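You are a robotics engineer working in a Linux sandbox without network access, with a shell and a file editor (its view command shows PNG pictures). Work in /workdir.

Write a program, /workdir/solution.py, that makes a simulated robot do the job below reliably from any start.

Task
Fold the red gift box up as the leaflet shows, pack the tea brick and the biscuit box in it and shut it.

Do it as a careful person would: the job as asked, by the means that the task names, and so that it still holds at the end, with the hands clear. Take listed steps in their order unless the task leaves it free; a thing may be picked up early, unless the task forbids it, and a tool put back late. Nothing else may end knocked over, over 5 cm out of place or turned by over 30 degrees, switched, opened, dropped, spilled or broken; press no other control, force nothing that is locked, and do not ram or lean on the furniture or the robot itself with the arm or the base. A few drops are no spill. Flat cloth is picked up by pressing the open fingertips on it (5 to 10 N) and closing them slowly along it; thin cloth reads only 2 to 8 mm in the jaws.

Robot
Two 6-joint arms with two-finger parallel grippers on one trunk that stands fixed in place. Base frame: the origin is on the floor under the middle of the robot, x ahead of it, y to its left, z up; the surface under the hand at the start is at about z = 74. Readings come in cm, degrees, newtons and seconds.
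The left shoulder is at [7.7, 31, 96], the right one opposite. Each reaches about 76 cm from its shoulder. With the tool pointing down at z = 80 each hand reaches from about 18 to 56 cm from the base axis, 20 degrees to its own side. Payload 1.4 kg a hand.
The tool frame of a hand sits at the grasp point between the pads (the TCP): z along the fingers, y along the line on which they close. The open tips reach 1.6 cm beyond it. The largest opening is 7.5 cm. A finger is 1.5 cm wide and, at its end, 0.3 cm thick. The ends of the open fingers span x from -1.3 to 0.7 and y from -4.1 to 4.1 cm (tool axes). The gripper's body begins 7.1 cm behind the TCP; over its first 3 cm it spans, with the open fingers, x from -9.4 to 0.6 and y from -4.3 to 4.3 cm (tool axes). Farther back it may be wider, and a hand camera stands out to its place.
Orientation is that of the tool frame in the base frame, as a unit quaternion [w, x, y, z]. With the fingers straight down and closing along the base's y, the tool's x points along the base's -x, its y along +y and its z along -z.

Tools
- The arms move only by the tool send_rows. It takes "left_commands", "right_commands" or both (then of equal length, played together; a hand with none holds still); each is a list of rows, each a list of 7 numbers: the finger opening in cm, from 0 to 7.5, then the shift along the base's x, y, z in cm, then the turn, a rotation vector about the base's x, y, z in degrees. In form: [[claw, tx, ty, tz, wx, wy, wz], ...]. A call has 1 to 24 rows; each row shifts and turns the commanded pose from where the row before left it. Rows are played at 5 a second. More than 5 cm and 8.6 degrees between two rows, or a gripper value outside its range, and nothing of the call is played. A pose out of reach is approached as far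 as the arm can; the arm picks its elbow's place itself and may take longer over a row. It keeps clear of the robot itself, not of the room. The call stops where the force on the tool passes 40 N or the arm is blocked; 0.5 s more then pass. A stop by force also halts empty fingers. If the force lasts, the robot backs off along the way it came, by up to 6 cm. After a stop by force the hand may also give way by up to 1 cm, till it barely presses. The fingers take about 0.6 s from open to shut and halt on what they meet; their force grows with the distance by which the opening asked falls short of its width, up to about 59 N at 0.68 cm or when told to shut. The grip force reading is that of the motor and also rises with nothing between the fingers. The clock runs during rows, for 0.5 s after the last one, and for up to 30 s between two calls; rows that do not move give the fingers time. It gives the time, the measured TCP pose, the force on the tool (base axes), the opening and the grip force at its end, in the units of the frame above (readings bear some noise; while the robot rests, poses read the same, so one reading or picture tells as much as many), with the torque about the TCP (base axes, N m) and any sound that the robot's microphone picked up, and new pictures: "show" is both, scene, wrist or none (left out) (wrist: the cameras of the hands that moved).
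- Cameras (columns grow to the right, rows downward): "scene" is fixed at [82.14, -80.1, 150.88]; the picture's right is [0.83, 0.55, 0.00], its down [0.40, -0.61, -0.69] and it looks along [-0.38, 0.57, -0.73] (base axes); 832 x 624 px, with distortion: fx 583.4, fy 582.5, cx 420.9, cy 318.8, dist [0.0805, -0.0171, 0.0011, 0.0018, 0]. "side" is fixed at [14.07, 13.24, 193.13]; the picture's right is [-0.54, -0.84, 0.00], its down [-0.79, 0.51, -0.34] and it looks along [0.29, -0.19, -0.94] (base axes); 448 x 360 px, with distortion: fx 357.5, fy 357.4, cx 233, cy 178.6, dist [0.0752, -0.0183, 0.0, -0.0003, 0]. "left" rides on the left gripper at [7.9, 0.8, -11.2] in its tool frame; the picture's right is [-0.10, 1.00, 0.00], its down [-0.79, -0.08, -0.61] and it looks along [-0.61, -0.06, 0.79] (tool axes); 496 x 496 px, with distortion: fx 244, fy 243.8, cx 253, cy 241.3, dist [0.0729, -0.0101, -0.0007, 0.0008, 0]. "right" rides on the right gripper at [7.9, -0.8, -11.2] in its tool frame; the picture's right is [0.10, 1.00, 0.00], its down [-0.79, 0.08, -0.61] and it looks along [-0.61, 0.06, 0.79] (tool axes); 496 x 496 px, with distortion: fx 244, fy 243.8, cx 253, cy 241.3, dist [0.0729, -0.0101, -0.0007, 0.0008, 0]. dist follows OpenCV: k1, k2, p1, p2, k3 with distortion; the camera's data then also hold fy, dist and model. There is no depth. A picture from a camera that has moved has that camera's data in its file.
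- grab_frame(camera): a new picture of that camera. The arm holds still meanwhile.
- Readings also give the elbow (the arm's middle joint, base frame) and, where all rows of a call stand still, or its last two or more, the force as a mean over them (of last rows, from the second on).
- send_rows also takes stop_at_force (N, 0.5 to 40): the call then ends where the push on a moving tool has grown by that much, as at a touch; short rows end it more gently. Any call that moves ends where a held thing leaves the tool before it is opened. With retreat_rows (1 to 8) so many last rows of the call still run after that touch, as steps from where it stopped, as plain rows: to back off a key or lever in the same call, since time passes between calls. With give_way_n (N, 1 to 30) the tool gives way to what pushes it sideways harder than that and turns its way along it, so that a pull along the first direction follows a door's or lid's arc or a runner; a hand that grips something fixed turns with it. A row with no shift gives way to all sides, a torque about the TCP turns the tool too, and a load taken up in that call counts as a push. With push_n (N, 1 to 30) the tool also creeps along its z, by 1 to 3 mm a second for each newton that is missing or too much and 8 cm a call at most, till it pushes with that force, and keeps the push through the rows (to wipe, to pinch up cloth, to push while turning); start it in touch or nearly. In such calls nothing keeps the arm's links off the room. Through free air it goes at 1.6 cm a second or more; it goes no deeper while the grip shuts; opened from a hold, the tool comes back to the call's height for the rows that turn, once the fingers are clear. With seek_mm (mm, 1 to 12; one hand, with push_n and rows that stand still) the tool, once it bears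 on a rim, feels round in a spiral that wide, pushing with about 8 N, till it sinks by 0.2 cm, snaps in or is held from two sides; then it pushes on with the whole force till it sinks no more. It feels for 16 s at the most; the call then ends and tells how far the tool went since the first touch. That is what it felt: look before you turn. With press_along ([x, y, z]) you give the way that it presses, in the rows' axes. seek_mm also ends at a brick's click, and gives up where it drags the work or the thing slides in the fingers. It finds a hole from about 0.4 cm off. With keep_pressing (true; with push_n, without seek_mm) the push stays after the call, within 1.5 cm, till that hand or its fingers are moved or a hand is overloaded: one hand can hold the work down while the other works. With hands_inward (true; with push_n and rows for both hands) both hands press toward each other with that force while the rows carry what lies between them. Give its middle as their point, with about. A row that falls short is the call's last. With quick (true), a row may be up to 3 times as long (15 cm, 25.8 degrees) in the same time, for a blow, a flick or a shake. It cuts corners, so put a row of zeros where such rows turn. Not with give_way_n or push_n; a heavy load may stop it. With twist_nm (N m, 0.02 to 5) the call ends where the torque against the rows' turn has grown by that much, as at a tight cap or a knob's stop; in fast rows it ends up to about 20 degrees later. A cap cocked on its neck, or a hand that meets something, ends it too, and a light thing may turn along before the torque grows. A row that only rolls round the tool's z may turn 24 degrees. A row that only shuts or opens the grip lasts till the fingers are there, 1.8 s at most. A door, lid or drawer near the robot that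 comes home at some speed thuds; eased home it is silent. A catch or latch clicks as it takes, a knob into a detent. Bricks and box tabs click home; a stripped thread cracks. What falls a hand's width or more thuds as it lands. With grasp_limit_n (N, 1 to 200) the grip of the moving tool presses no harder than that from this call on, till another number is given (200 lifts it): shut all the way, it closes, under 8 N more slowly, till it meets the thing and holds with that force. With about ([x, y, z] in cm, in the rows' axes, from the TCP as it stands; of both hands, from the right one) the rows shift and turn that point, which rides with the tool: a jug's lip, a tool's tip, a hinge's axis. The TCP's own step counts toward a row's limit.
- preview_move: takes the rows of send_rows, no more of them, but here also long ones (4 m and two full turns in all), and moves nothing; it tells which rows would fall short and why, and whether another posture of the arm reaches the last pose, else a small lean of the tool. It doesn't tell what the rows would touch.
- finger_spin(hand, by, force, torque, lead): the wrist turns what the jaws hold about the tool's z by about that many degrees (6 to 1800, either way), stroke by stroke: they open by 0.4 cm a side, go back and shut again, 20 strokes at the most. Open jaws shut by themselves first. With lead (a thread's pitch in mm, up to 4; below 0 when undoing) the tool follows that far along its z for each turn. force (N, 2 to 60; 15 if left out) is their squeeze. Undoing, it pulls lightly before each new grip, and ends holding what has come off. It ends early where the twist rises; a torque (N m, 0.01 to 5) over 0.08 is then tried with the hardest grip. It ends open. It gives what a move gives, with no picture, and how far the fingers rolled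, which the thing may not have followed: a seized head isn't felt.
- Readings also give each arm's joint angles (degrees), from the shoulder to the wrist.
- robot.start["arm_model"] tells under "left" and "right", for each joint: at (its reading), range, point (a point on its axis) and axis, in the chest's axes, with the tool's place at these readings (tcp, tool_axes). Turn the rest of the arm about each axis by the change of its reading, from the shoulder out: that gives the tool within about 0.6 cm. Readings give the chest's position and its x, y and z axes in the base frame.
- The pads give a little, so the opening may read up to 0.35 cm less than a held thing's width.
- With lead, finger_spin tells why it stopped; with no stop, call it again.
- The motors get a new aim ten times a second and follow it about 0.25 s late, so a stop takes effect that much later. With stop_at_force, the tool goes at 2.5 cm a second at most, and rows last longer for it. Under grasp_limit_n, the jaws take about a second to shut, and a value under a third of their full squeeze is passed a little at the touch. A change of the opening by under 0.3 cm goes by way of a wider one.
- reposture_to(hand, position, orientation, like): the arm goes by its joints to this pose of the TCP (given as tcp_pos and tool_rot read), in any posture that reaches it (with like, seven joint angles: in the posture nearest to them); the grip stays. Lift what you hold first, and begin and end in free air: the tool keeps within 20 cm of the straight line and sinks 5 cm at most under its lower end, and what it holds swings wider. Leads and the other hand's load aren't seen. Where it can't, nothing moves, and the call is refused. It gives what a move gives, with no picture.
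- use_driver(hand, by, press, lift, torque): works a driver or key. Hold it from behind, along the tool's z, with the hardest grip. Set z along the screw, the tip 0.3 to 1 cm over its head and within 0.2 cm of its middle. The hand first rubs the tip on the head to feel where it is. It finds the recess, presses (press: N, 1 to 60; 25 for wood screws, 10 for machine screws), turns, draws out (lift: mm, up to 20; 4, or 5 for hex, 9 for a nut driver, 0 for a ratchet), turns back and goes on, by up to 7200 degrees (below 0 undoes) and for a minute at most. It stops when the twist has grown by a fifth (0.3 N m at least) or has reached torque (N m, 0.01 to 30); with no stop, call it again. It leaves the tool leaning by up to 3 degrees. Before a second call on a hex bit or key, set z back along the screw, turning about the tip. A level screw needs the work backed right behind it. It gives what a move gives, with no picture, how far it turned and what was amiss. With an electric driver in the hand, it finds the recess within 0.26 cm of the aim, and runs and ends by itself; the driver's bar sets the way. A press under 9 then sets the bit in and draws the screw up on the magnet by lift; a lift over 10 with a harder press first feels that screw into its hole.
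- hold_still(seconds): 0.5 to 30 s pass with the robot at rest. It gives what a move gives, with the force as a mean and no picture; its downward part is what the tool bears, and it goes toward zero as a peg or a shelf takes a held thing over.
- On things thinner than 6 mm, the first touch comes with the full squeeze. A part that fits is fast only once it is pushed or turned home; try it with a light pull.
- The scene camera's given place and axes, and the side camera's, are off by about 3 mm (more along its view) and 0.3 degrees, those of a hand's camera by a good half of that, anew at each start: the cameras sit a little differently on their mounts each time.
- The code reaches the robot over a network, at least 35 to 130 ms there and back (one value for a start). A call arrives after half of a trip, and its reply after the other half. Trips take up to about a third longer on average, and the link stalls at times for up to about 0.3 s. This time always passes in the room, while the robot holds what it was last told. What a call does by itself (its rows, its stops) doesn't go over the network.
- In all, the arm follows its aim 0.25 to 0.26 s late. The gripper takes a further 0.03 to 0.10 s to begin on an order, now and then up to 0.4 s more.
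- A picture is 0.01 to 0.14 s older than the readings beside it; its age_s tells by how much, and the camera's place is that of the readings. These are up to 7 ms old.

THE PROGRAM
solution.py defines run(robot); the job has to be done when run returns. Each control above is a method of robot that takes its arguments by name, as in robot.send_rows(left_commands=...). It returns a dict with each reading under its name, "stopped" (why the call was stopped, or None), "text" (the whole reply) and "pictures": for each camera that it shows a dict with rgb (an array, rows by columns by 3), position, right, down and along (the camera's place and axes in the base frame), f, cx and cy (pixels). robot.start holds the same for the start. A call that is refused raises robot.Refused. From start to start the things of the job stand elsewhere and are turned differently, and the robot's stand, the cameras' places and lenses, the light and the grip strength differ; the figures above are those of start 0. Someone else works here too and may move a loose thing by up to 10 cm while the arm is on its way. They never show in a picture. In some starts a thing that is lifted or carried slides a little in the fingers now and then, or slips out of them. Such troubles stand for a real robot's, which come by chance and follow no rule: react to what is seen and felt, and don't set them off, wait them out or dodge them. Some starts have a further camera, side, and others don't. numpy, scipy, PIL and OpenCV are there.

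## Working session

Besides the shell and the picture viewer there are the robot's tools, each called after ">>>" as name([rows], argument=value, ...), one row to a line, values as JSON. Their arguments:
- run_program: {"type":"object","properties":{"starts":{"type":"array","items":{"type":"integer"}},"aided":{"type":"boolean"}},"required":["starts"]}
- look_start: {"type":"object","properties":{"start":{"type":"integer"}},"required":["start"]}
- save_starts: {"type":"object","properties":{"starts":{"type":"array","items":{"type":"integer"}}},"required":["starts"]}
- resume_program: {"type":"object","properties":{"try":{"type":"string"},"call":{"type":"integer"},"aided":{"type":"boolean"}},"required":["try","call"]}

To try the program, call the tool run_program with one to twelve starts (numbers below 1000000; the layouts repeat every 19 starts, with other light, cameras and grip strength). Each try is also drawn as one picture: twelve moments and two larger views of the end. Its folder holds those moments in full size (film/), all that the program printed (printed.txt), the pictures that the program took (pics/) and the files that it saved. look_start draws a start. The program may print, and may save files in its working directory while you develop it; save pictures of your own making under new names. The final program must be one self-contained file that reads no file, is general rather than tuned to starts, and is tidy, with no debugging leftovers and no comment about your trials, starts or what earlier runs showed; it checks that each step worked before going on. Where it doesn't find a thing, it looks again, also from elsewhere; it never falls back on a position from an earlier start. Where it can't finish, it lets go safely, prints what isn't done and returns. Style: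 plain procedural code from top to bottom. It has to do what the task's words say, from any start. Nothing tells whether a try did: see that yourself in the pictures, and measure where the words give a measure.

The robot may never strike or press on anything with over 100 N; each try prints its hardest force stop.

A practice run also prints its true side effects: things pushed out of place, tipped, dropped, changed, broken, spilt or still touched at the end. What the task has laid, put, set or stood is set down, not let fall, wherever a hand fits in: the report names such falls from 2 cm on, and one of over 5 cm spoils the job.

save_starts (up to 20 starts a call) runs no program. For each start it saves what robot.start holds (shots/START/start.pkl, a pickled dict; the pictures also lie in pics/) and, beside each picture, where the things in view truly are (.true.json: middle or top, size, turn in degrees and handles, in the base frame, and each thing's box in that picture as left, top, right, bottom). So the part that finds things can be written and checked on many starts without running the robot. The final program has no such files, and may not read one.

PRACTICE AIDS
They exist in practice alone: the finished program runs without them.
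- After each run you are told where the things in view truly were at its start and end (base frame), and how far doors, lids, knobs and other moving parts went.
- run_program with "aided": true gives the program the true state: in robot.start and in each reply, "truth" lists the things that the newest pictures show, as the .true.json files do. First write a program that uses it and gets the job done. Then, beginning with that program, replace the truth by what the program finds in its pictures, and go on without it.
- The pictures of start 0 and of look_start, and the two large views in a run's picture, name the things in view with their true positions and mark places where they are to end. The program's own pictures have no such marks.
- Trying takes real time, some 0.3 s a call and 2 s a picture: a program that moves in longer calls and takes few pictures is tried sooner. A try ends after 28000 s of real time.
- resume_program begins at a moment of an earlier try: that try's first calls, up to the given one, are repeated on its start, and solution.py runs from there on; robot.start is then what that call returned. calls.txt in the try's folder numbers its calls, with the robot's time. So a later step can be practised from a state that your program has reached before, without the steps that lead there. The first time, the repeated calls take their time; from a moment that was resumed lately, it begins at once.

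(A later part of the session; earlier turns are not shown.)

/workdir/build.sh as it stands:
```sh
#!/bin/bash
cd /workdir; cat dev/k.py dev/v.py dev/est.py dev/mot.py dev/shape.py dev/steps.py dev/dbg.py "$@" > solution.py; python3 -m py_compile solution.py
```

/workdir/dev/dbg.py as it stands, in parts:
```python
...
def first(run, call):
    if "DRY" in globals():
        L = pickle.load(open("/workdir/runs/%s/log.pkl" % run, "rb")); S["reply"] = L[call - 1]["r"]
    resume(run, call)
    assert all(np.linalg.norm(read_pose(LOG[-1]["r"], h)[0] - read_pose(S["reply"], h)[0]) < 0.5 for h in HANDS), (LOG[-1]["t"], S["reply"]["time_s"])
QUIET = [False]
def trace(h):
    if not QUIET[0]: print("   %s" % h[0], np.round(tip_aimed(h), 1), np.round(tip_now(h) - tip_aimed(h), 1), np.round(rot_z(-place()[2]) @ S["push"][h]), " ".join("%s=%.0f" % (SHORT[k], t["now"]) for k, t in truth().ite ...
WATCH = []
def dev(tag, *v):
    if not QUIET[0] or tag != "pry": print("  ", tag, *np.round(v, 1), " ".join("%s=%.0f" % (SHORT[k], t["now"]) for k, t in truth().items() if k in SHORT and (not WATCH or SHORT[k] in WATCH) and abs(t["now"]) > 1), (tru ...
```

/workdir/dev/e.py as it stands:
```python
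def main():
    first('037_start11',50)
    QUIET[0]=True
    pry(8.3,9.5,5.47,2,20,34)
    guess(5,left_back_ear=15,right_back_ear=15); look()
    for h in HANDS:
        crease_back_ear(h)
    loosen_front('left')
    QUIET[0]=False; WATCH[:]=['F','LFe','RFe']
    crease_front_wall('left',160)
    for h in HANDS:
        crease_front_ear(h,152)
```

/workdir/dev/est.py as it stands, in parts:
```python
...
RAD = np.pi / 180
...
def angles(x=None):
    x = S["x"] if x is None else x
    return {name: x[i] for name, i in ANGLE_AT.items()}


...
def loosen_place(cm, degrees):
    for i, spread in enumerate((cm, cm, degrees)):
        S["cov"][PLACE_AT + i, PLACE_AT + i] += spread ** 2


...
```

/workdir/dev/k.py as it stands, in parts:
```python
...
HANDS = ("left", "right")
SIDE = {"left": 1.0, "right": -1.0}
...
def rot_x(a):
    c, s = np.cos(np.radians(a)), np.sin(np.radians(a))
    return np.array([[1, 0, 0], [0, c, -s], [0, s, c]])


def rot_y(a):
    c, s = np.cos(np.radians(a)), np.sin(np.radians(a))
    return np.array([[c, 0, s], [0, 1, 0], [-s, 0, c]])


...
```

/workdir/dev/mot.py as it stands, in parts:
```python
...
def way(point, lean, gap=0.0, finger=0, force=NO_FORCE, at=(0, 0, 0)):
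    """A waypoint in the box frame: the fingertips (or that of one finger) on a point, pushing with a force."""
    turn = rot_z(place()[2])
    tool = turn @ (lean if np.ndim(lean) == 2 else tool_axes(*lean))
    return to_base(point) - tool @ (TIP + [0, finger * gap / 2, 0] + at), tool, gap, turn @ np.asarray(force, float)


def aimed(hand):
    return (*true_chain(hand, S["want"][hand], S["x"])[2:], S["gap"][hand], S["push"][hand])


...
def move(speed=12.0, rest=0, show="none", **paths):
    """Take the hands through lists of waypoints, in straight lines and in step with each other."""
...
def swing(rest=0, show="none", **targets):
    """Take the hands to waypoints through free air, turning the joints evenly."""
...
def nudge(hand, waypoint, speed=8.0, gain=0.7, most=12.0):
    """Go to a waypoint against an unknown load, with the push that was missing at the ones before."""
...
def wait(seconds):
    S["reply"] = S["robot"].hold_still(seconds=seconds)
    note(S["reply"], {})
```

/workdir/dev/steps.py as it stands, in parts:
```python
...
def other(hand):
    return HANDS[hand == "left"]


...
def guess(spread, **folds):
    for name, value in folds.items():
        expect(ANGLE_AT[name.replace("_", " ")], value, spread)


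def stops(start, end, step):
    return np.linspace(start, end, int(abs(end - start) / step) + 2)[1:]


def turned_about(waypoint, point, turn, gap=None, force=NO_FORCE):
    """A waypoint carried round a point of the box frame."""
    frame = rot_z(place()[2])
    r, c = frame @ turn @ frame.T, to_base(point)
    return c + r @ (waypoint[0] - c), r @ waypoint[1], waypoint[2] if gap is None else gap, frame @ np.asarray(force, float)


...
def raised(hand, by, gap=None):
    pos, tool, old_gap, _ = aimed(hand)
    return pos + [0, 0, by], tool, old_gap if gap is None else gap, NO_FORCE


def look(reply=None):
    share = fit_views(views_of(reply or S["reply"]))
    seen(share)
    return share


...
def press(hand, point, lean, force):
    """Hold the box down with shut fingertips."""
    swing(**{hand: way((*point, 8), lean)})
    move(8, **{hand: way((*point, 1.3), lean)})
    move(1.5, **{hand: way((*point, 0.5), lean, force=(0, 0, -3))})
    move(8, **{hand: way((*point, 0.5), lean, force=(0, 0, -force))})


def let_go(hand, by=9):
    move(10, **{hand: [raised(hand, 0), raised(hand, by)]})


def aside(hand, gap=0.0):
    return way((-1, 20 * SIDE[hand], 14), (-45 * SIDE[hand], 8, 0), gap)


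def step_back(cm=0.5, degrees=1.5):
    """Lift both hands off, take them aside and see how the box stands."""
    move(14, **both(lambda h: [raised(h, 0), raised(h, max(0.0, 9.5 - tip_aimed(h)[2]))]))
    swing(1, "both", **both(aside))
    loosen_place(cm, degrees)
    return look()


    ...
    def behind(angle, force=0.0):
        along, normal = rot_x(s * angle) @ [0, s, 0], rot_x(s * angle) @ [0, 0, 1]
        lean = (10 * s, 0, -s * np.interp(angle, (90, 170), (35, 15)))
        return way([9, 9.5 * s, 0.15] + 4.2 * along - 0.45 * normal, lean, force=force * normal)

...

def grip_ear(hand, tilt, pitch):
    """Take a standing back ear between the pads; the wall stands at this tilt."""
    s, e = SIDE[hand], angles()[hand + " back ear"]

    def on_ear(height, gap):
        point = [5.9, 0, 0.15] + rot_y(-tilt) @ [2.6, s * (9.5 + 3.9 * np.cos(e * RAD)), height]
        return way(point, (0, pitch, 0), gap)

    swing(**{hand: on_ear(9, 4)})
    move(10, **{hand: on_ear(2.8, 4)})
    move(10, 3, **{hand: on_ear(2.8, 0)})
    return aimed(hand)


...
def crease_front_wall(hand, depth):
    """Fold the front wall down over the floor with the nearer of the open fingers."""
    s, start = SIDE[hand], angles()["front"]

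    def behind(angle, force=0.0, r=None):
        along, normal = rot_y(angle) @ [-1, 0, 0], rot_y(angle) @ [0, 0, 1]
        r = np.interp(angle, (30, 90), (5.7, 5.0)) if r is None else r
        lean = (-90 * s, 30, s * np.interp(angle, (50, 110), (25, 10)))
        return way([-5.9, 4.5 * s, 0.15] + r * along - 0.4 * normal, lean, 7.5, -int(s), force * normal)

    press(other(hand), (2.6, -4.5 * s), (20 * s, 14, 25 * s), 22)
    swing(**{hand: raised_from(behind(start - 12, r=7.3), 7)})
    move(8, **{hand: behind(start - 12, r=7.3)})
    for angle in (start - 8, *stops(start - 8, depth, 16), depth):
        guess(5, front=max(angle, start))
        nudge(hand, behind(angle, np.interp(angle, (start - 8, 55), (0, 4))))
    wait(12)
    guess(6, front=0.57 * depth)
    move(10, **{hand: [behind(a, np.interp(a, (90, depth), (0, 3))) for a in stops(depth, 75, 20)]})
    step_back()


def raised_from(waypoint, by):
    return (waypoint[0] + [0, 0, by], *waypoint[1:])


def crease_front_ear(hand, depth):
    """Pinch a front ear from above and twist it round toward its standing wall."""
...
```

>>> resume_program(try="037_start11", call=50, aided=true)

```text
start 11: the program ran to its end; ended at 215 s after 65 calls; force stops 0; side effects: gift box is still touched; gift box front is still touched; picture: runs/038_start11/film.png
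truly, at the start (base frame, cm): red gift box middle [37.1, 5.5, 74.1], turned -77.0 degrees; tea brick middle [39.8, 43.6, 75.0], turned 19.0 degrees; red gift box inside top [37.5, 5.6, 74.3], turned -77.0 degrees; biscuit box middle [48.0, -23.2, 74.9], turned -136.0 degrees; red gift box left inner wall middle [32.4, 25.1, 74.1], turned to 0.0 degrees (shut 90.0, open 0.0); red gift box left wall top middle [33.2, 21.7, 74.1], turned to 0.0 degrees (shut 90.0, open 0.0); red gift box right inner wall middle [41.7, -14.2, 74.1], turned to 0.0 degrees (shut 90.0, open 0.0); red gift box left outer wall middle [34.1, 18.2, 74.1], turned to -0.0 degrees (shut 90.0, open 0.0); red gift box left front ear middle [25.5, 15.2, 74.1], turned to -0.0 degrees (shut 90.0, open 0.0); red gift box right wall top middle [40.9, -10.8, 74.1], turned to 0.0 degrees (shut 90.0, open 0.0); red gift box right front ear middle [31.1, -8.4, 74.1], turned to -0.0 degrees (shut 90.0, open 0.0); red gift box left back ear middle [43.1, 19.4, 74.1], turned to 0.0 degrees (shut 90.0, open 0.0)
truly, at the end (base frame, cm): red gift box middle [39.4, 10.9, 74.1], turned -90.0 degrees; tea brick middle [44.9, 45.8, 75.0], turned 0.0 degrees; red gift box inside top [39.8, 10.9, 74.3], turned -90.0 degrees; biscuit box middle [45.0, -42.6, 74.9], turned -180.0 degrees; red gift box right back ear middle [48.4, 1.8, 76.7], turned to 101.2 degrees (shut 90.0, open 0.0); red gift box front wall middle [36.1, 10.9, 76.1], turned to 143.4 degrees (shut 90.0, open 0.0); red gift box right outer wall middle [39.3, -2.2, 74.2], turned to 0.1 degrees (shut 90.0, open 0.0); red gift box left front ear middle [35.7, 22.9, 76.6], turned to -16.8 degrees (shut 90.0, open 0.0); red gift box right front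 ear middle [35.5, -1.1, 76.6], turned to -16.8 degrees (shut 90.0, open 0.0); red gift box back wall middle [48.6, 10.8, 74.1], turned to 0.0 degrees (shut 90.0, open 0.0); red gift box left back ear middle [48.5, 20.3, 76.8], turned to 89.8 degrees (shut 90.0, open 0.0); red gift box left outer wall middle [39.5, 24.0, 74.2], turned to 0.0 degrees (shut 90.0, open 0.0); red gift box right wall top middle [39.3, -5.8, 74.2], turned to 3.2 degrees (shut 90.0, open 0.0); red gift box left wall top middle [39.6, 27.5, 74.2], turned to 4.3 degrees (shut 90.0, open 0.0); red gift box right inner wall middle [39.3, -9.3, 75.0], turned to 10.9 degrees (shut 90.0, open 0.0); red gift box left inner wall middle [39.6, 30.9, 75.1], turned to 11.7 degrees (shut 90.0, open 0.0)
truly, parts that move: red gift box left inner wall turns from 90 (shut) to 0 (open) degrees: 0 at the start, 0 to 11.7 on the way, 11.7 at the end; red gift box left wall top turns from 90 (shut) to 0 (open) degrees: 0 at the start, 0 to 4.3 on the way, 4.3 at the end; red gift box right inner wall turns from 90 (shut) to 0 (open) degrees: 0 at the start, 0 to 11 on the way, 10.9 at the end; red gift box left outer wall turns from 90 (shut) to 0 (open) degrees: -0 at the start, -0 to 3.1 on the way, 0 at the end; red gift box left front ear turns from 90 (shut) to 0 (open) degrees: -0 at the start, -16.8 to 0.1 on the way, -16.8 at the end; red gift box right wall top turns from 90 (shut) to 0 (open) degrees: 0 at the start, 0 to 3.2 on the way, 3.2 at the end; red gift box right front ear turns from 90 (shut) to 0 (open) degrees: -0 at the start, -16.8 to 0.4 on the way, -16.8 at the end; red gift box left back ear turns from 90 (shut) to 0 (open) degrees: 0 at the start, 0 to 172 on the way, 89.8 at the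 end
#62 look 0.77 [39.4 11.6  0.1] ([39.5, 11.6], 0.0, 0) LBe 15/14 Lt 16/4 Li 1/12 RBe 16/16 Rt 13/3 Ri 0/11
#73 look 0.77 [39.4 11.6  0.1] ([39.5, 11.6], 0.0, 0) LBe 100/101 Lt 16/4 Li 1/12 RBe 16/16 Rt 13/3 Ri 0/11
#84 look 0.76 [39.4 11.6  0.1] ([39.5, 11.6], 0.0, 0) LBe 103/101 Lt 16/4 Li 1/12 RBe 104/101 Rt 13/3 Ri 0/11
   tipped LBe=89 F=45 B=11 Lt=4 Ro=5 Li=12 Rt=3 45
#98 look 0.76 [39.4 10.8 -0.5] ([39.4, 10.8], 0.0, 0) F 20/20 LBe 102/90 Lt 16/4 Li 1/12 RBe 104/101 Rt 13/3 Ri 0/11
   l [-8.2  5.2  2.3] [-0.5  0.  -0.2] [0. 0. 0.] F=20
   l [-7.8  5.3  3.7] [-0.1 -0.   0.2] [ 2. -0. -0.] F=29
   l [-6.9  5.3  4.9] [-0.2 -0.  -0.1] [ 6. -2. -4.] F=38
   l [-5.8  5.2  5.7] [-0.7 -0.  -0.5] [ 8. -2. -4.] F=46
   l [-4.4  5.1  6.1] [-0.5 -0.  -0.4] [ 9. -1. -5.] F=62
   l [-3.1  5.   6.1] [ 0.9 -0.   0.2] [ 9. -1. -4.] F=91
   l [-1.7  4.9  5.8] [ 0.3 -0.   0.1] [ 7. -0. -3.] F=99
   l [-0.4  4.8  5.4] [ 0.1 -0.   0. ] [ 6.  0. -3.] F=114
   l [0.7 4.8 4.8] [ 0.1 -0.  -0. ] [ 5.  0. -4.] F=130
   l [1.7 4.8 3.9] [-0.4  0.   0.4] [ 4.  0. -4.] F=137 LFe=-4 RFe=-4
   l [2.3 4.8 2.8] [-0.7 -0.   0.9] [ 5. -1. -8.] F=143 LFe=-16 RFe=-16
TROUBLE the left hand is held back
```

```bash
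cd /workdir
python3 - <<'E'
s=open('dev/steps.py').read()
s=s.replace("nudge(hand, behind(angle, np.interp(angle, (start - 8, 55), (0, 4))))","nudge(hand, behind(angle, np.interp(angle, (start - 8, 55, 130, 150), (0, 4, 4, 9))), most=20)")
open('dev/steps.py','w').write(s)
open('dev/e.py','w').write('''def main():
    first('038_start11',98)
    QUIET[0]=False; WATCH[:]=['F','LFe','RFe']
    crease_front_wall('left',152)
    for h in HANDS:
        crease_front_ear(h,152)
''')
E
./build.sh dev/e.py; python3 dev/dry.py 11
```

```text
dry calls 44 time 317
CARD 0.6 left finger front 87 of 24 | move(8, **{hand: [held(a, 0) for a in stops(20, depth, 12)]})
```

>>> resume_program(try="038_start11", call=98, aided=true)

```text
start 11: the program ran to its end; ended at 319 s after 47 calls; force stops 0; side effects: none; picture: runs/039_start11/film.png
truly, at the start (base frame, cm): red gift box middle [37.1, 5.5, 74.1], turned -77.0 degrees; tea brick middle [39.8, 43.6, 75.0], turned 19.0 degrees; red gift box inside top [37.5, 5.6, 74.3], turned -77.0 degrees; biscuit box middle [48.0, -23.2, 74.9], turned -136.0 degrees; red gift box left inner wall middle [32.4, 25.1, 74.1], turned to 0.0 degrees (shut 90.0, open 0.0); red gift box left wall top middle [33.2, 21.7, 74.1], turned to 0.0 degrees (shut 90.0, open 0.0); red gift box right inner wall middle [41.7, -14.2, 74.1], turned to 0.0 degrees (shut 90.0, open 0.0); red gift box left outer wall middle [34.1, 18.2, 74.1], turned to -0.0 degrees (shut 90.0, open 0.0); red gift box left front ear middle [25.5, 15.2, 74.1], turned to -0.0 degrees (shut 90.0, open 0.0); red gift box right wall top middle [40.9, -10.8, 74.1], turned to 0.0 degrees (shut 90.0, open 0.0); red gift box right front ear middle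 [31.1, -8.4, 74.1], turned to -0.0 degrees (shut 90.0, open 0.0); red gift box left back ear middle [43.1, 19.4, 74.1], turned to 0.0 degrees (shut 90.0, open 0.0)
truly, at the end (base frame, cm): red gift box middle [38.1, 10.7, 74.2], turned -89.0 degrees; tea brick middle [44.9, 45.8, 75.0], turned 0.0 degrees; red gift box inside top [38.5, 10.7, 74.3], turned -89.0 degrees; biscuit box middle [45.0, -42.6, 74.9], turned -180.0 degrees; red gift box right inner wall middle [38.3, -9.5, 75.0], turned to 10.9 degrees (shut 90.0, open 0.0); red gift box left inner wall middle [37.9, 30.7, 75.1], turned to 11.6 degrees (shut 90.0, open 0.0); red gift box right wall top middle [38.3, -6.0, 74.2], turned to 3.2 degrees (shut 90.0, open 0.0); red gift box left wall top middle [37.9, 27.3, 74.2], turned to 4.3 degrees (shut 90.0, open 0.0); red gift box right front ear middle [34.9, 1.2, 77.3], turned to 90.6 degrees (shut 90.0, open 0.0); red gift box left front ear middle [34.7, 20.0, 77.3], turned to 91.6 degrees (shut 90.0, open 0.0); red gift box right outer wall middle [38.2, -2.4, 74.2], turned to -0.0 degrees (shut 90.0, open 0.0); red gift box left outer wall middle [38.0, 23.8, 74.2], turned to -0.0 degrees (shut 90.0, open 0.0); red gift box right back ear middle [47.2, 1.8, 76.7], turned to 100.9 degrees (shut 90.0, open 0.0); red gift box left back ear middle [47.0, 20.3, 76.8], turned to 89.4 degrees (shut 90.0, open 0.0); red gift box front wall middle [32.1, 10.6, 77.4], turned to 88.7 degrees (shut 90.0, open 0.0); red gift box right lid wing middle [56.4, -0.3, 74.2], turned to 0.4 degrees (shut 90.0, open 0.0)
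truly, parts that move: red gift box left inner wall turns from 90 (shut) to 0 (open) degrees: 0 at the start, 0 to 11.7 on the way, 11.6 at the end; red gift box left wall top turns from 90 (shut) to 0 (open) degrees: 0 at the start, 0 to 4.3 on the way, 4.3 at the end; red gift box right inner wall turns from 90 (shut) to 0 (open) degrees: 0 at the start, 0 to 11 on the way, 10.9 at the end; red gift box left outer wall turns from 90 (shut) to 0 (open) degrees: -0 at the start, -0.1 to 3.1 on the way, -0 at the end; red gift box left front ear turns from 90 (shut) to 0 (open) degrees: -0 at the start, -32.7 to 154.7 on the way, 91.6 at the end; red gift box right wall top turns from 90 (shut) to 0 (open) degrees: 0 at the start, 0 to 3.2 on the way, 3.2 at the end; red gift box right front ear turns from 90 (shut) to 0 (open) degrees: -0 at the start, -32.7 to 153 on the way, 90.6 at the end; red gift box left back ear turns from 90 (shut) to 0 (open) degrees: 0 at the start, 0 to 172 on the way, 89.4 at the end
   l [-8.2  5.2  2.3] [-1.7  0.5 -0.7] [0. 0. 0.] F=21
   l [-7.8  5.3  3.8] [ 0.  -0.2  0. ] [ 8. -3. -8.] F=29
   l [-6.8  5.3  5. ] [-0.  -0.2  0. ] [ 8. -2. -6.] F=42
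   l [-5.6  5.2  5.8] [-0.5 -0.2 -0.4] [ 9. -2. -5.] F=49
   l [-4.2  5.1  6.1] [ 0.7 -0.2  0.2] [ 9. -1. -4.] F=76
   l [-2.7  5.   6. ] [ 0.7 -0.1  0.3] [ 7.  0. -3.] F=91
   l [-1.3  4.9  5.7] [ 0.3 -0.1  0.1] [ 6.  1. -3.] F=103
   l [0.  4.8 5.2] [ 0.1 -0.   0.1] [ 5.  1. -4.] F=118
   l [1.1 4.8 4.4] [ 0.1  0.  -0. ] [ 6.  1. -6.] F=136 LFe=-2 RFe=-2
   l [2.  4.8 3.4] [-0.4  0.1  0.4] [ 6.  1. -9.] F=141 LFe=-12 RFe=-12
   l [2.  4.8 3.4] [-0.2  0.1  0.2] [  8.  -0. -13.] F=145 LFe=-22 RFe=-22
#119 look 0.54 [39.5 10.8 -0.6] ([39.5, 10.8], 0.0, 0) F 90/88 LFe -0/-16 LBe 102/89 Lt 16/4 Li 1/12 RFe -0/-16 RBe 104/101 Rt 12/3 Ri 0/11
   twisted LFe=154 F=91 RFe=-16 
#132 look 0.61 [38.6 11.   2.2] ([38.7, 11.0], 2.0, 0) F 91/88 LFe 88/92 LBe 102/89 Lt 16/4 Li 2/12 RFe -0/-16 RBe 104/101 Rt 12/3 Ri 0/11
   twisted RFe=153 LFe=92 F=91 
#145 look 0.69 [38.  10.7  0.4] ([38.1, 10.7], 1.0, 0) F 91/89 LFe 88/92 LBe 102/89 Lt 16/4 Li 2/12 RFe 89/91 RBe 104/101 Rt 12/3 Ri 1/11
```

```bash
cd /workdir; ls runs/039_start11/pics | tail -5; python3 - <<'E'
import cv2,glob,numpy as np
fs=sorted(glob.glob('/workdir/runs/039_start11/pics/*.png'))[-4:]
ims=[cv2.imread(f) for f in fs]; print(fs)
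ims=[cv2.resize(i,(int(i.shape[1]*500/i.shape[0]),500)) for i in ims if i.shape[0]>400]
cv2.imwrite('/workdir/dev/m.png',np.hstack(ims))
E
```

```text
188_left.png
188_right.json
188_right.png
188_scene.json
188_scene.png
['/workdir/runs/039_start11/pics/173_scene.png', '/workdir/runs/039_start11/pics/188_left.png', '/workdir/runs/039_start11/pics/188_right.png', '/workdir/runs/039_start11/pics/188_scene.png']
```

View /workdir/dev/m.png

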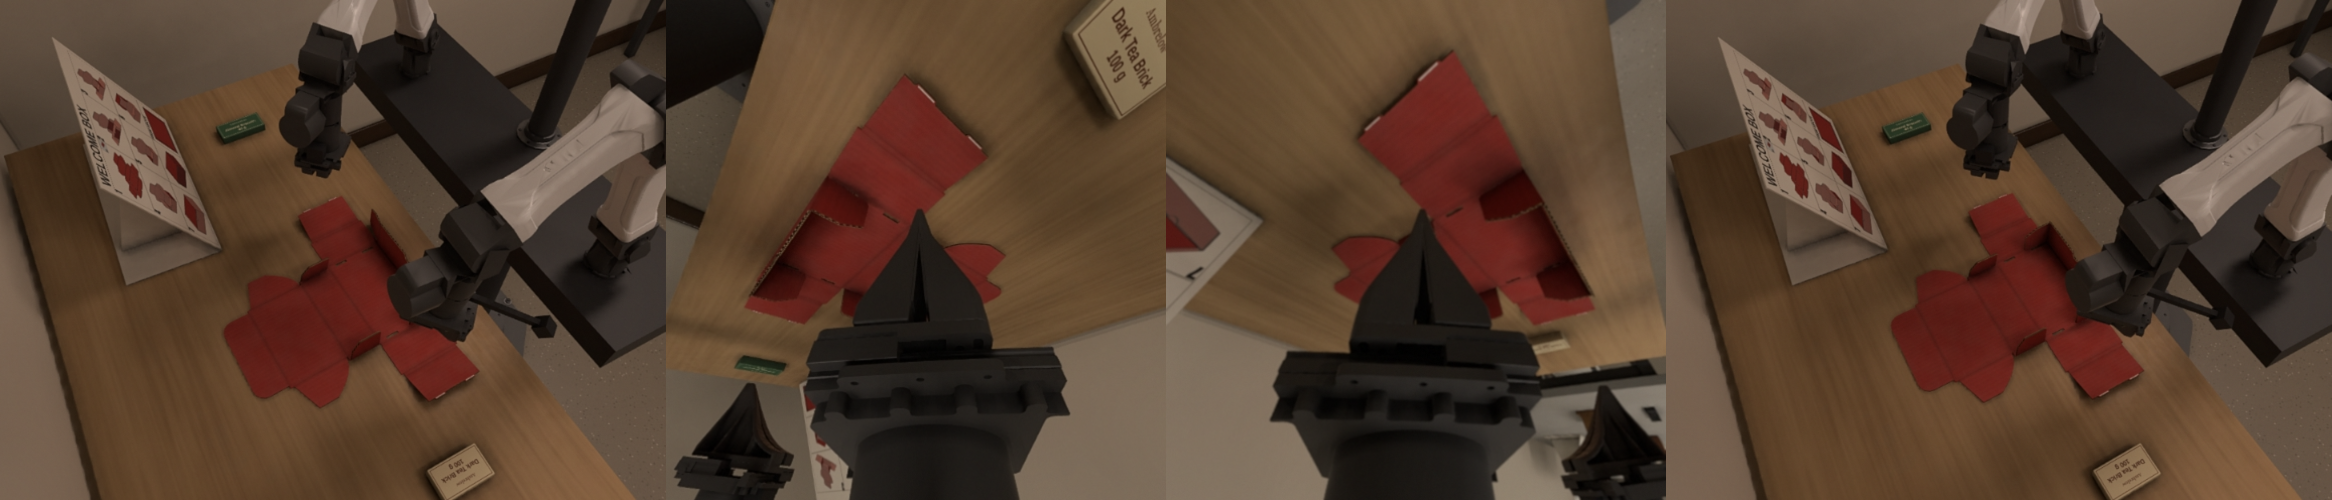

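```bash
cd /workdir && python3 - <<'E'
s=open('dev/steps.py').read()
s=s.replace('''def grip_ear(hand, tilt, pitch):
    """Take a standing back ear between the pads; the wall stands at this tilt."""
    s, e = SIDE[hand], angles()[hand + " back ear"]

    def on_ear(height, gap):
        point = [5.9, 0, 0.15] + rot_y(-tilt) @ [2.6, s * (9.5 + 3.9 * np.cos(e * RAD)), height]
        return way(point, (0, pitch, 0), gap)

    swing(**{hand: on_ear(9, 4)})
    move(10, **{hand: on_ear(2.8, 4)})
    move(10, 3, **{hand: on_ear(2.8, 0)})
    return aimed(hand)
''','''def grip_ear(hand, tilt, pitch, up=2.6):
    """Take a standing back ear between the pads; the wall stands at this tilt."""
    s, e = SIDE[hand], angles()[hand + " back ear"]

    def on_ear(back, gap):
        point = [5.9, 0, 0.15] + rot_y(-tilt) @ [up, s * (9.5 + 3.5 * np.cos(e * RAD)), 2.8]
        return way(point, (0, pitch, 0), gap, at=(0, 0, back))

    if np.linalg.norm(on_ear(0, 4)[0] - aimed(hand)[0]) > 7:
        swing(**{hand: on_ear(6, 4)})
    move(10, **{hand: on_ear(0, 4)})
    move(10, 3, **{hand: on_ear(0, 0)})
    return aimed(hand)
''')
s+='''

def guess_side(hand, spread, outer, fold):
    guess(spread, **{hand + " outer": outer, hand + " top": fold / 2, hand + " inner": fold / 2})


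def on_flap(hand, outer, fold, roll, gap=0.0, force=0.0, r=4.6):
    """The inner fingertip behind the inner wall of a side flap that is bent by these angles."""
    s = SIDE[hand]
    point = np.array([0, 9.83 * s, 0.15])
    for length, angle in ((6.49, outer), (0.69, outer + fold / 2), (r, outer + fold)):
        point += rot_x(s * angle) @ [0, s * length, 0]
    normal = rot_x(s * (outer + fold)) @ [0, 0, 1]
    return way(point - 0.4 * normal, (0, 30, -s * roll), gap, -int(s), force * normal)


def bend_side(hand):
    """Raise a side flap and bend its inner wall over, so that it stays half rolled."""
    s = SIDE[hand]
    swing(**{hand: way((0, 26 * s, 5), (0, 30, -35 * s))})
    move(8, **{hand: [way((0, y * s, 0.8), (0, 30, -35 * s)) for y in (25, 22.6)]})
    guess_side(hand, 5, 90, 20)
    move(10, **{hand: [on_flap(hand, a, 20, 35, force=1.5) for a in stops(4, 90, 15)]})
    dev("raised")
    for fold in stops(20, 115, 20):
        guess_side(hand, 5, 90, fold)
        nudge(hand, on_flap(hand, 90, fold, np.interp(fold, (20, 115), (35, 15)), force=3))
    wait(4)
    guess_side(hand, 8, 52, 62)
    move(10, **{hand: [on_flap(hand, 90, 60, 25), on_flap(hand, 65, 55, 30), on_flap(hand, 50, 45, 30)]})


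def crank_back_wall(hand, start, end, pitch):
    """Turn the back wall up by one of its ears."""
    grip = grip_ear(hand, start, pitch, 3.4)

    def cranked(angle, force):
        return turned_about(grip, (5.9, 0, 0.15), rot_y(start - angle), force=rot_y(-angle - 37) @ [-0.5 * angle / 10, 0, force])

    for angle in stops(start, end, 20):
        guess(4, back=angle)
        nudge(hand, cranked(angle, 2), speed=10)
    return cranked


def roll_side(hand):
    """Straddle a half rolled side flap and shut the fingers on it, till its tabs click into the floor."""
    a = angles()
    outer, fold = a[hand + " outer"], a[hand + " top"] + a[hand + " inner"]
    swing(**{hand: raised_from(on_flap(hand, outer - 12, fold - 10, 25, 7.5), 4)})
    move(10, **{hand: on_flap(hand, outer - 12, fold - 10, 25, 7.5)})
    for outer, fold, roll, gap, force in ((75, 65, 25, 7.5, 0.5), (90, 75, 25, 7.5, 1), (90, 95, 22, 7.0, 2), (90, 100, 20, 5.8, 2),
                                          (90, 130, 10, 4.6, 2), (90, 155, 4, 3.0, 1), (90, 176, 0, 1.3, 0)):
        guess_side(hand, 4, outer, fold)
        move(6, **{hand: on_flap(hand, outer, fold, roll, gap, force)})
        trace(hand)
    move(6, 3, **{hand: on_flap(hand, 90, 174, 0, 0.0)})
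    trace(hand)
'''
open('dev/steps.py','w').write(s)
open('dev/e.py','w').write('''def main():
    first('039_start11',145)
    QUIET[0]=False; WATCH[:]=['F','RFe','Ro','Rt','Ri']
    guess(2,left_back_ear=90,right_back_ear=101)
    press('left',(0,4),(0,25,-15),20)
    bend_side('right'); step_back()
    WATCH[:]=['B','lid','LBe','RBe']
    press('right',(2.5,-1.5),(45,25,0),20)
    c=crank_back_wall('left',0,58,-12)
    wait(3)
    guess(4,back=32)
    move(10,left=[c(a,0) for a in stops(58,32,10)]); move(10,1,left=raised('left',0,4))
    dev('free')
    c=crank_back_wall('left',32,72,-12)
    let_go('right'); swing(right=aside('right'))
    guess(4,back=89)
    move(8,1,'both',left=c(89,2)); dev('up'); look()
    WATCH[:]=['F','B','lid','RFe','RBe','Ro','Rt','Ri']
    roll_side('right')
''')
E
./build.sh dev/e.py; python3 dev/dry.py 11 -h | sed 's/np.float64//g; s/array//g' | tail -4;  python3 dev/dry.py 11
```

```text
left (0, 4) now ((-1.61), (0, 25, -15), ([ 3. ,  0.5,  6.7,  6.6, 38.1])) 
    best ((0.76), (0, 0, -10), ([ 3.9,  1.8, 12.1,  7.1, 57.7])) ((0.46), (15, 10, -10), ([ 4.3,  1.7,  9.3,  7.4, 53.7]))
right (2.5, -1.5) now ((-0.95), (45, 25, 0), ([ 3.8,  0.8, 13.1,  7.4, 62.4])) 
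    best ((1.34), (15, 20, 10), ([ 4.7,  2.8, 11. ,  7.2, 59.7])) ((1.23), (15, 30, 10), ([ 6.1,  2.4,  9.6,  6. , 70.4]))
TROUBLE a pose lies out of the left arm's reach [11. 78. 14. 99. 88. 12.]
dry calls 19 time 354
CARD -0.1 right grip right inner 31 of 5 | move(8, **{hand: way((*point, 1.3), lean)})
CARD 0.0 right grip right inner 31 of 3 | move(1.5, **{hand: way((*point, 0.5), lean, force=(0, 0, -3))})
CARD 0.0 right grip right inner 31 of 3 | move(8, **{hand: way((*point, 0.5), lean, force=(0, 0, -force))})
```

```bash
cd /workdir && sed -i "s/(0,25,-15),20/(0,3,-10),20/; s/(45,25,0),20/(15,25,10),20/; s/'left',0,58,-12/'left',0,56,-6/; s/stops(58,32,10)/stops(56,30,10)/; s/back=32/back=30/; s/'left',32,72,-12/'left',30,72,-12/" dev/e.py; ./build.sh dev/e.py; python3 dev/dry.py 11
```

```text
dry calls 45 time 395
CARD -1.1 right finger right inner 88 of 4 | move(6, 3, **{hand: on_flap(hand, 90, 174, 0, 0.0)})
CMD -0.5 grip grip 4 | move(10, **{hand: [raised(hand, 0), raised(hand, by)]})
CARD -0.4 right finger right outer 90 of 1 | move(6, **{hand: on_flap(hand, outer, fold, roll, gap, force)})
ARMS 0.6 grip grip 5 of 9 | move(10, **{hand: [raised(hand, 0), raised(hand, by)]})
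ARMS 0.8 grip grip 3 of 4 | move(speed, **{hand: (*waypoint[:3], waypoint[3] + extra)})
ARMS 1.1 grip grip 0 of 6 | move(10,left=[c(a,0) for a in stops(56,30,10)]); move(10,1,left=raised
ARMS 2.0 grip grip 0 of 6 | move(10, **{hand: on_ear(0, 4)})
```

```bash
cd /workdir && for p in "2.5,-3" "4,-2.5" "0,-2.5"; do sed -i "s/press('right',([-0-9.,]*)/press('right',($p)/" dev/e.py; ./build.sh dev/e.py; python3 dev/dry.py 11 -h | sed 's/np.float64//g; s/array//g' | tail -2; done
```

```text
right (2.5, -3) now ((-1.51), (15, 25, 10), ([ 1.9,  1.2, 10.2,  7. , 70. ])) 
    best ((-1.09), (-15, 10, 10), ([ 2.8,  0.6, 11.8,  7.4, 52.4])) ((-1.1), (-15, 20, 10), ([ 2.3,  0.8,  9.7,  7.2, 57.6]))
right (4, -2.5) now ((-1.77), (15, 25, 10), ([ 1.7,  0.7, 11.7,  7. , 66.2])) 
    best ((-1.32), (15, 40, 10), ([ 2.4,  1.2, 10. ,  3.4, 72.2])) ((-1.47), (-15, 40, 20), ([ 2.3,  0.9,  8.5,  3. , 62.2]))
right (0, -2.5) now ((-1.75), (15, 25, 10), ([ 1.7,  1.7,  7.7,  7. , 72.3])) 
    best ((-0.83), (-15, 10, 10), ([ 2.4,  1.1,  9.3,  7.4, 55. ])) ((-1.31), (0, 20, 20), ([ 2.8,  0.6,  7.7,  6.3, 73.5]))
```

```bash
cd /workdir && python3 - <<'E'
s=open('dev/steps.py').read()
s=s.replace('''def roll_side(hand):''','''def crease_back_wall(hand):
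    """Turn the back wall upright in two grips; let go, it stays more than half way up."""
    s = SIDE[hand]
    press(other(hand), (2, -5 * s), (0, 25, 15 * s), 20)
    for start, end, pitch, rest in ((0, 56, -6, 30), (30, 92, -12, 54)):
        cranked = crank_back_wall(hand, start, end, pitch)
        wait(3 if start == 0 else 8)
        guess(4, back=rest)
        move(10, **{hand: [cranked(a, 0) for a in stops(end, rest, 10)]})
        move(10, 1, **{hand: raised(hand, 0, 4)})
        dev("free")
    step_back()


def roll_side(hand):''')
s=s.replace('''    return way((-1, 20 * SIDE[hand], 14), (-45 * SIDE[hand], 8, 0), gap)''','''    return way((-3, 21 * SIDE[hand], 17), (-45 * SIDE[hand], 25, 0), gap)''')
open('dev/steps.py','w').write(s)
open('dev/e.py','w').write('''def main():
    first('039_start11',145)
    QUIET[0]=False; WATCH[:]=['B','lid','LBe','RBe']
    guess(2,left_back_ear=90,right_back_ear=101)
    crease_back_wall('left')
    WATCH[:]=['F','RFe','Ro','Rt','Ri']
    press('left',(-0.5,4),(0,12,-12),20)
    bend_side('right'); step_back()
    WATCH[:]=['B','lid','LBe','RBe']
    b=angles()['back']
    c=crank_back_wall('left',b,89,b-42)
    move(8,1,'both',left=c(89,2)); dev('up'); loosen_place(.7,2); look()
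''')
E
./build.sh dev/e.py; python3 dev/dry.py 11 -h | sed 's/np.float64//g; s/array//g' | tail -4;  python3 dev/dry.py 11
```

```text
right (2, -5.0) now ((-4.3), (0, 25, 15.0), ([ 4.4, -1.3,  8.8,  6.6, 74.8])) 
    best ((-1.73), (90, 20, -20), ([ 2.2,  0.4, 14.7,  6.3, 73.9])) ((-1.74), (105, 20, -20), ([ 2.7,  0.4, 14.6,  6.3, 67.8]))
left (-0.5, 4) now ((0.24), (0, 12, -12), ([ 3.6,  1.5,  8.5,  7.2, 52.1])) 
    best ((0.13), (0, 10, -10), ([ 3.5,  1.4,  9. ,  7.4, 55.2])) ((-0.13), (15, 0, 0), ([ 3.5,  1.1, 12. ,  8. , 52.9]))
dry calls 43 time 402
```

```bash
cd /workdir && sed -i 's/press(other(hand), (2, -5 \* s), (0, 25, 15 \* s), 20)/press(other(hand), (0.3, -5 * s), (0, 32, 15 * s), 22)/' dev/steps.py; ./build.sh dev/e.py; python3 dev/dry.py 11 -h | sed 's/np.float64//g; s/array//g' | grep now;  python3 dev/dry.py 11
```

```text
right (0.3, -5.0) now ((-2.0), (0, 32, 15.0), ([ 4.2,  0.3,  6.2,  5.3, 65.3])) 
left (-0.5, 4) now ((0.24), (0, 12, -12), ([ 3.6,  1.5,  8.5,  7.2, 52.1])) 
dry calls 43 time 403
CARD 0.1 right grip right front ear 89 of 3 | move(1.5, **{hand: way((*point, 0.5), lean, force=(0, 0, -3))})
CARD 0.1 right grip right front ear 89 of 4 | move(8, **{hand: way((*point, 0.5), lean, force=(0, 0, -force))})
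```

>>> resume_program(try="039_start11", call=145, aided=true)

```text
start 11: the program ran to its end; ended at 385 s after 36 calls; force stops 0; side effects: gift box is still touched; gift box right inner is still touched; picture: runs/040_start11/film.png
truly, at the start (base frame, cm): red gift box middle [37.1, 5.5, 74.1], turned -77.0 degrees; tea brick middle [39.8, 43.6, 75.0], turned 19.0 degrees; red gift box inside top [37.5, 5.6, 74.3], turned -77.0 degrees; biscuit box middle [48.0, -23.2, 74.9], turned -136.0 degrees; red gift box left inner wall middle [32.4, 25.1, 74.1], turned to 0.0 degrees (shut 90.0, open 0.0); red gift box left wall top middle [33.2, 21.7, 74.1], turned to 0.0 degrees (shut 90.0, open 0.0); red gift box right inner wall middle [41.7, -14.2, 74.1], turned to 0.0 degrees (shut 90.0, open 0.0); red gift box left outer wall middle [34.1, 18.2, 74.1], turned to -0.0 degrees (shut 90.0, open 0.0); red gift box left front ear middle [25.5, 15.2, 74.1], turned to -0.0 degrees (shut 90.0, open 0.0); red gift box right wall top middle [40.9, -10.8, 74.1], turned to 0.0 degrees (shut 90.0, open 0.0); red gift box right front ear middle [31.1, -8.4, 74.1], turned to -0.0 degrees (shut 90.0, open 0.0); red gift box left back ear middle [43.1, 19.4, 74.1], turned to 0.0 degrees (shut 90.0, open 0.0)
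truly, at the end (base frame, cm): red gift box middle [38.2, 10.8, 74.1], turned -89.0 degrees; tea brick middle [44.9, 45.8, 75.0], turned 0.0 degrees; red gift box inside top [38.6, 10.8, 74.3], turned -89.0 degrees; biscuit box middle [45.0, -42.6, 74.9], turned -180.0 degrees; red gift box right inner wall middle [38.3, 5.0, 81.7], turned to 56.7 degrees (shut 90.0, open 0.0); red gift box right wall top middle [38.4, 1.7, 80.9], turned to 21.2 degrees (shut 90.0, open 0.0); red gift box left front ear middle [34.5, 20.2, 77.5], turned to 90.9 degrees (shut 90.0, open 0.0); red gift box front wall middle [32.0, 10.7, 77.4], turned to 84.8 degrees (shut 90.0, open 0.0); red gift box right outer wall middle [38.4, 1.3, 77.4], turned to 94.5 degrees (shut 90.0, open 0.0); red gift box right front ear middle [33.0, 3.7, 77.3], turned to 161.9 degrees (shut 90.0, open 0.0); red gift box left outer wall middle [37.9, 23.9, 74.2], turned to 0.1 degrees (shut 90.0, open 0.0); red gift box left back ear middle [44.3, 20.4, 78.2], turned to 90.4 degrees (shut 90.0, open 0.0); red gift box right back ear middle [44.8, 2.2, 78.1], turned to 106.1 degrees (shut 90.0, open 0.0); red gift box back wall middle [46.5, 11.0, 76.4], turned to 44.3 degrees (shut 90.0, open 0.0); red gift box left wall top middle [37.9, 27.5, 74.2], turned to 4.3 degrees (shut 90.0, open 0.0); red gift box left inner wall middle [37.8, 30.9, 75.1], turned to 11.6 degrees (shut 90.0, open 0.0)
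truly, parts that move: red gift box left inner wall turns from 90 (shut) to 0 (open) degrees: 0 at the start, 0 to 11.7 on the way, 11.6 at the end; red gift box left wall top turns from 90 (shut) to 0 (open) degrees: 0 at the start, 0 to 4.3 on the way, 4.3 at the end; red gift box right inner wall turns from 90 (shut) to 0 (open) degrees: 0 at the start, 0 to 56.7 on the way, 56.7 at the end; red gift box left outer wall turns from 90 (shut) to 0 (open) degrees: -0 at the start, -0.1 to 0.5 on the way, 0.1 at the end; red gift box left front ear turns from 90 (shut) to 0 (open) degrees: -0 at the start, -32 to 154.1 on the way, 90.9 at the end; red gift box right wall top turns from 90 (shut) to 0 (open) degrees: 0 at the start, 0 to 31.8 on the way, 21.2 at the end; red gift box right front ear turns from 90 (shut) to 0 (open) degrees: -0 at the start, -32 to 161.9 on the way, 161.9 at the end; red gift box left back ear turns from 90 (shut) to 0 (open) degrees: 0 at the start, 0 to 90.7 on the way, 90.4 at the end
   l [8.2 9.5 3.9] [-0.2 -0.  -0.2] [-2. -0.  0.] LBe=90 RBe=101 B=19
   l [6.9 9.5 4.4] [-0.  -0.1 -0.3] [-2.  0. -1.] LBe=90 RBe=101 B=38
   l [5.5 9.5 4.5] [-0.3  0.2 -0.5] [-3.  0. -1.] LBe=90 RBe=101 B=56
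   free LBe=91 RBe=101 B=24 
   l [6.3 9.7 4.5] [-0.1  0.   0.1] [-2. -0. -2.] LBe=90 RBe=101 B=40
   l [5.1 9.5 4.5] [-0.1  0.1  0. ] [-1. -0. -4.] LBe=90 RBe=101 B=56
   l [4.  9.5 4.1] [-0.1  0.1  0.1] [ 0. -0. -5.] LBe=90 RBe=101 B=72
   l [3.  9.5 3.4] [-0.1  0.2 -0. ] [ 2. -1. -6.] LBe=90 RBe=101 B=87
   free LBe=90 RBe=101 B=44 
#169 look 0.83 [38.1 10.9  1. ] ([38.2, 10.8], 1.0, 0) F 91/? B 44/? LFe 88/91 LBe 90/90 Lt 16/4 Li 2/12 RFe 89/81 RBe 102/101 Rt 12/3 Ri 1/11
   raised Ri=23 Rt=13 F=85 Ro=84 RFe=89 
   r [-0.  -7.  11.1] [ 0.1  0.4 -0. ] [ 0.  2. -2.] Ri=26 Rt=15 F=85 Ro=90 RFe=90
   r [-0.  -5.8 10. ] [0.  0.  0.1] [-1.  0. -1.] Ri=34 Rt=23 F=85 Ro=90 RFe=90
   r [-0.  -5.   8.6] [ 0.  -0.1  0.2] [-1. -1. -2.] Ri=41 Rt=32 F=85 Ro=91 RFe=102
   r [-0.  -4.7  7. ] [0.  0.  1.2] [-0. -1. -3.] Ri=52 Rt=24 F=85 Ro=94 RFe=149
   r [-0.  -4.9  5.4] [0.1 0.3 2.5] [ 2.  0. -7.] Ri=57 Rt=21 F=85 Ro=94 RFe=162
TROUBLE the right hand is held back
```

```bash
cd /workdir
python3 - <<'E'
s=open('dev/steps.py').read()
s=s.replace('''    for fold in stops(20, 115, 20):
        guess_side(hand, 5, 90, fold)
        nudge(hand, on_flap(hand, 90, fold, np.interp(fold, (20, 115), (35, 15)), force=3))
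    wait(4)
    guess_side(hand, 8, 52, 62)
    move(10, **{hand: [on_flap(hand, 90, 60, 25), on_flap(hand, 65, 55, 30), on_flap(hand, 50, 45, 30)]})
''','''    guess_side(hand, 5, 90, 75)
    move(8, **{hand: [on_flap(hand, 90, fold, 38 - fold / 6, force=2.5) for fold in stops(20, 76, 15)]})
    dev("bent")
    wait(6)
    guess_side(hand, 8, 50, 40)
    move(10, **{hand: [on_flap(hand, 80, 55, 28), on_flap(hand, 60, 40, 30), on_flap(hand, 42, 30, 30)]})
''')
s=s.replace("(0.3, -5 * s), (0, 32, 15 * s), 22)","(-0.3, -5.2 * s), (0, 27, 9 * s), 15)")
s=s.replace("((0, 56, -6, 30), (30, 92, -12, 54))","((0, 56, -6, 25), (25, 92, -16, 46))")
open('dev/steps.py','w').write(s)
E
./build.sh dev/e.py; python3 dev/dry.py 11 -h | sed 's/np.float64//g; s/array//g' | grep now;  python3 dev/dry.py 11
```

```text
right (-0.3, -5.2) now ((-1.43), (0, 27, 9.0), ([ 3.3,  0.6,  6. ,  6.8, 71.8])) 
left (-0.5, 4) now ((0.32), (0, 12, -12), ([ 4.4,  1.6,  8.5,  7.2, 52.1])) 
dry calls 40 time 403
CARD 0.6 right grip right front ear 89 of 3 | move(1.5, **{hand: way((*point, 0.5), lean, force=(0, 0, -3))})
CARD 0.6 right grip right front ear 89 of 2 | move(8, **{hand: way((*point, 0.5), lean, force=(0, 0, -force))})
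```

```bash
cd /workdir && cat >> dev/e.py <<'E'
    WATCH[:]=['F','B','lid','RFe','RBe','Ro','Rt','Ri']
    roll_side('right')
    move(8,1,'both',left=raised('left',0,4)); dev('left open')
E
./build.sh dev/e.py; python3 dev/dry.py 11
```

```text
dry calls 51 time 417
CARD -1.1 right finger right inner 88 of 4 | move(6, 3, **{hand: on_flap(hand, 90, 174, 0, 0.0)})
CARD -0.4 right finger right outer 90 of 1 | move(6, **{hand: on_flap(hand, outer, fold, roll, gap, force)})
CARD 0.6 right grip right front ear 89 of 3 | move(1.5, **{hand: way((*point, 0.5), lean, force=(0, 0, -3))})
CARD 0.6 right grip right front ear 89 of 2 | move(8, **{hand: way((*point, 0.5), lean, force=(0, 0, -force))})
```

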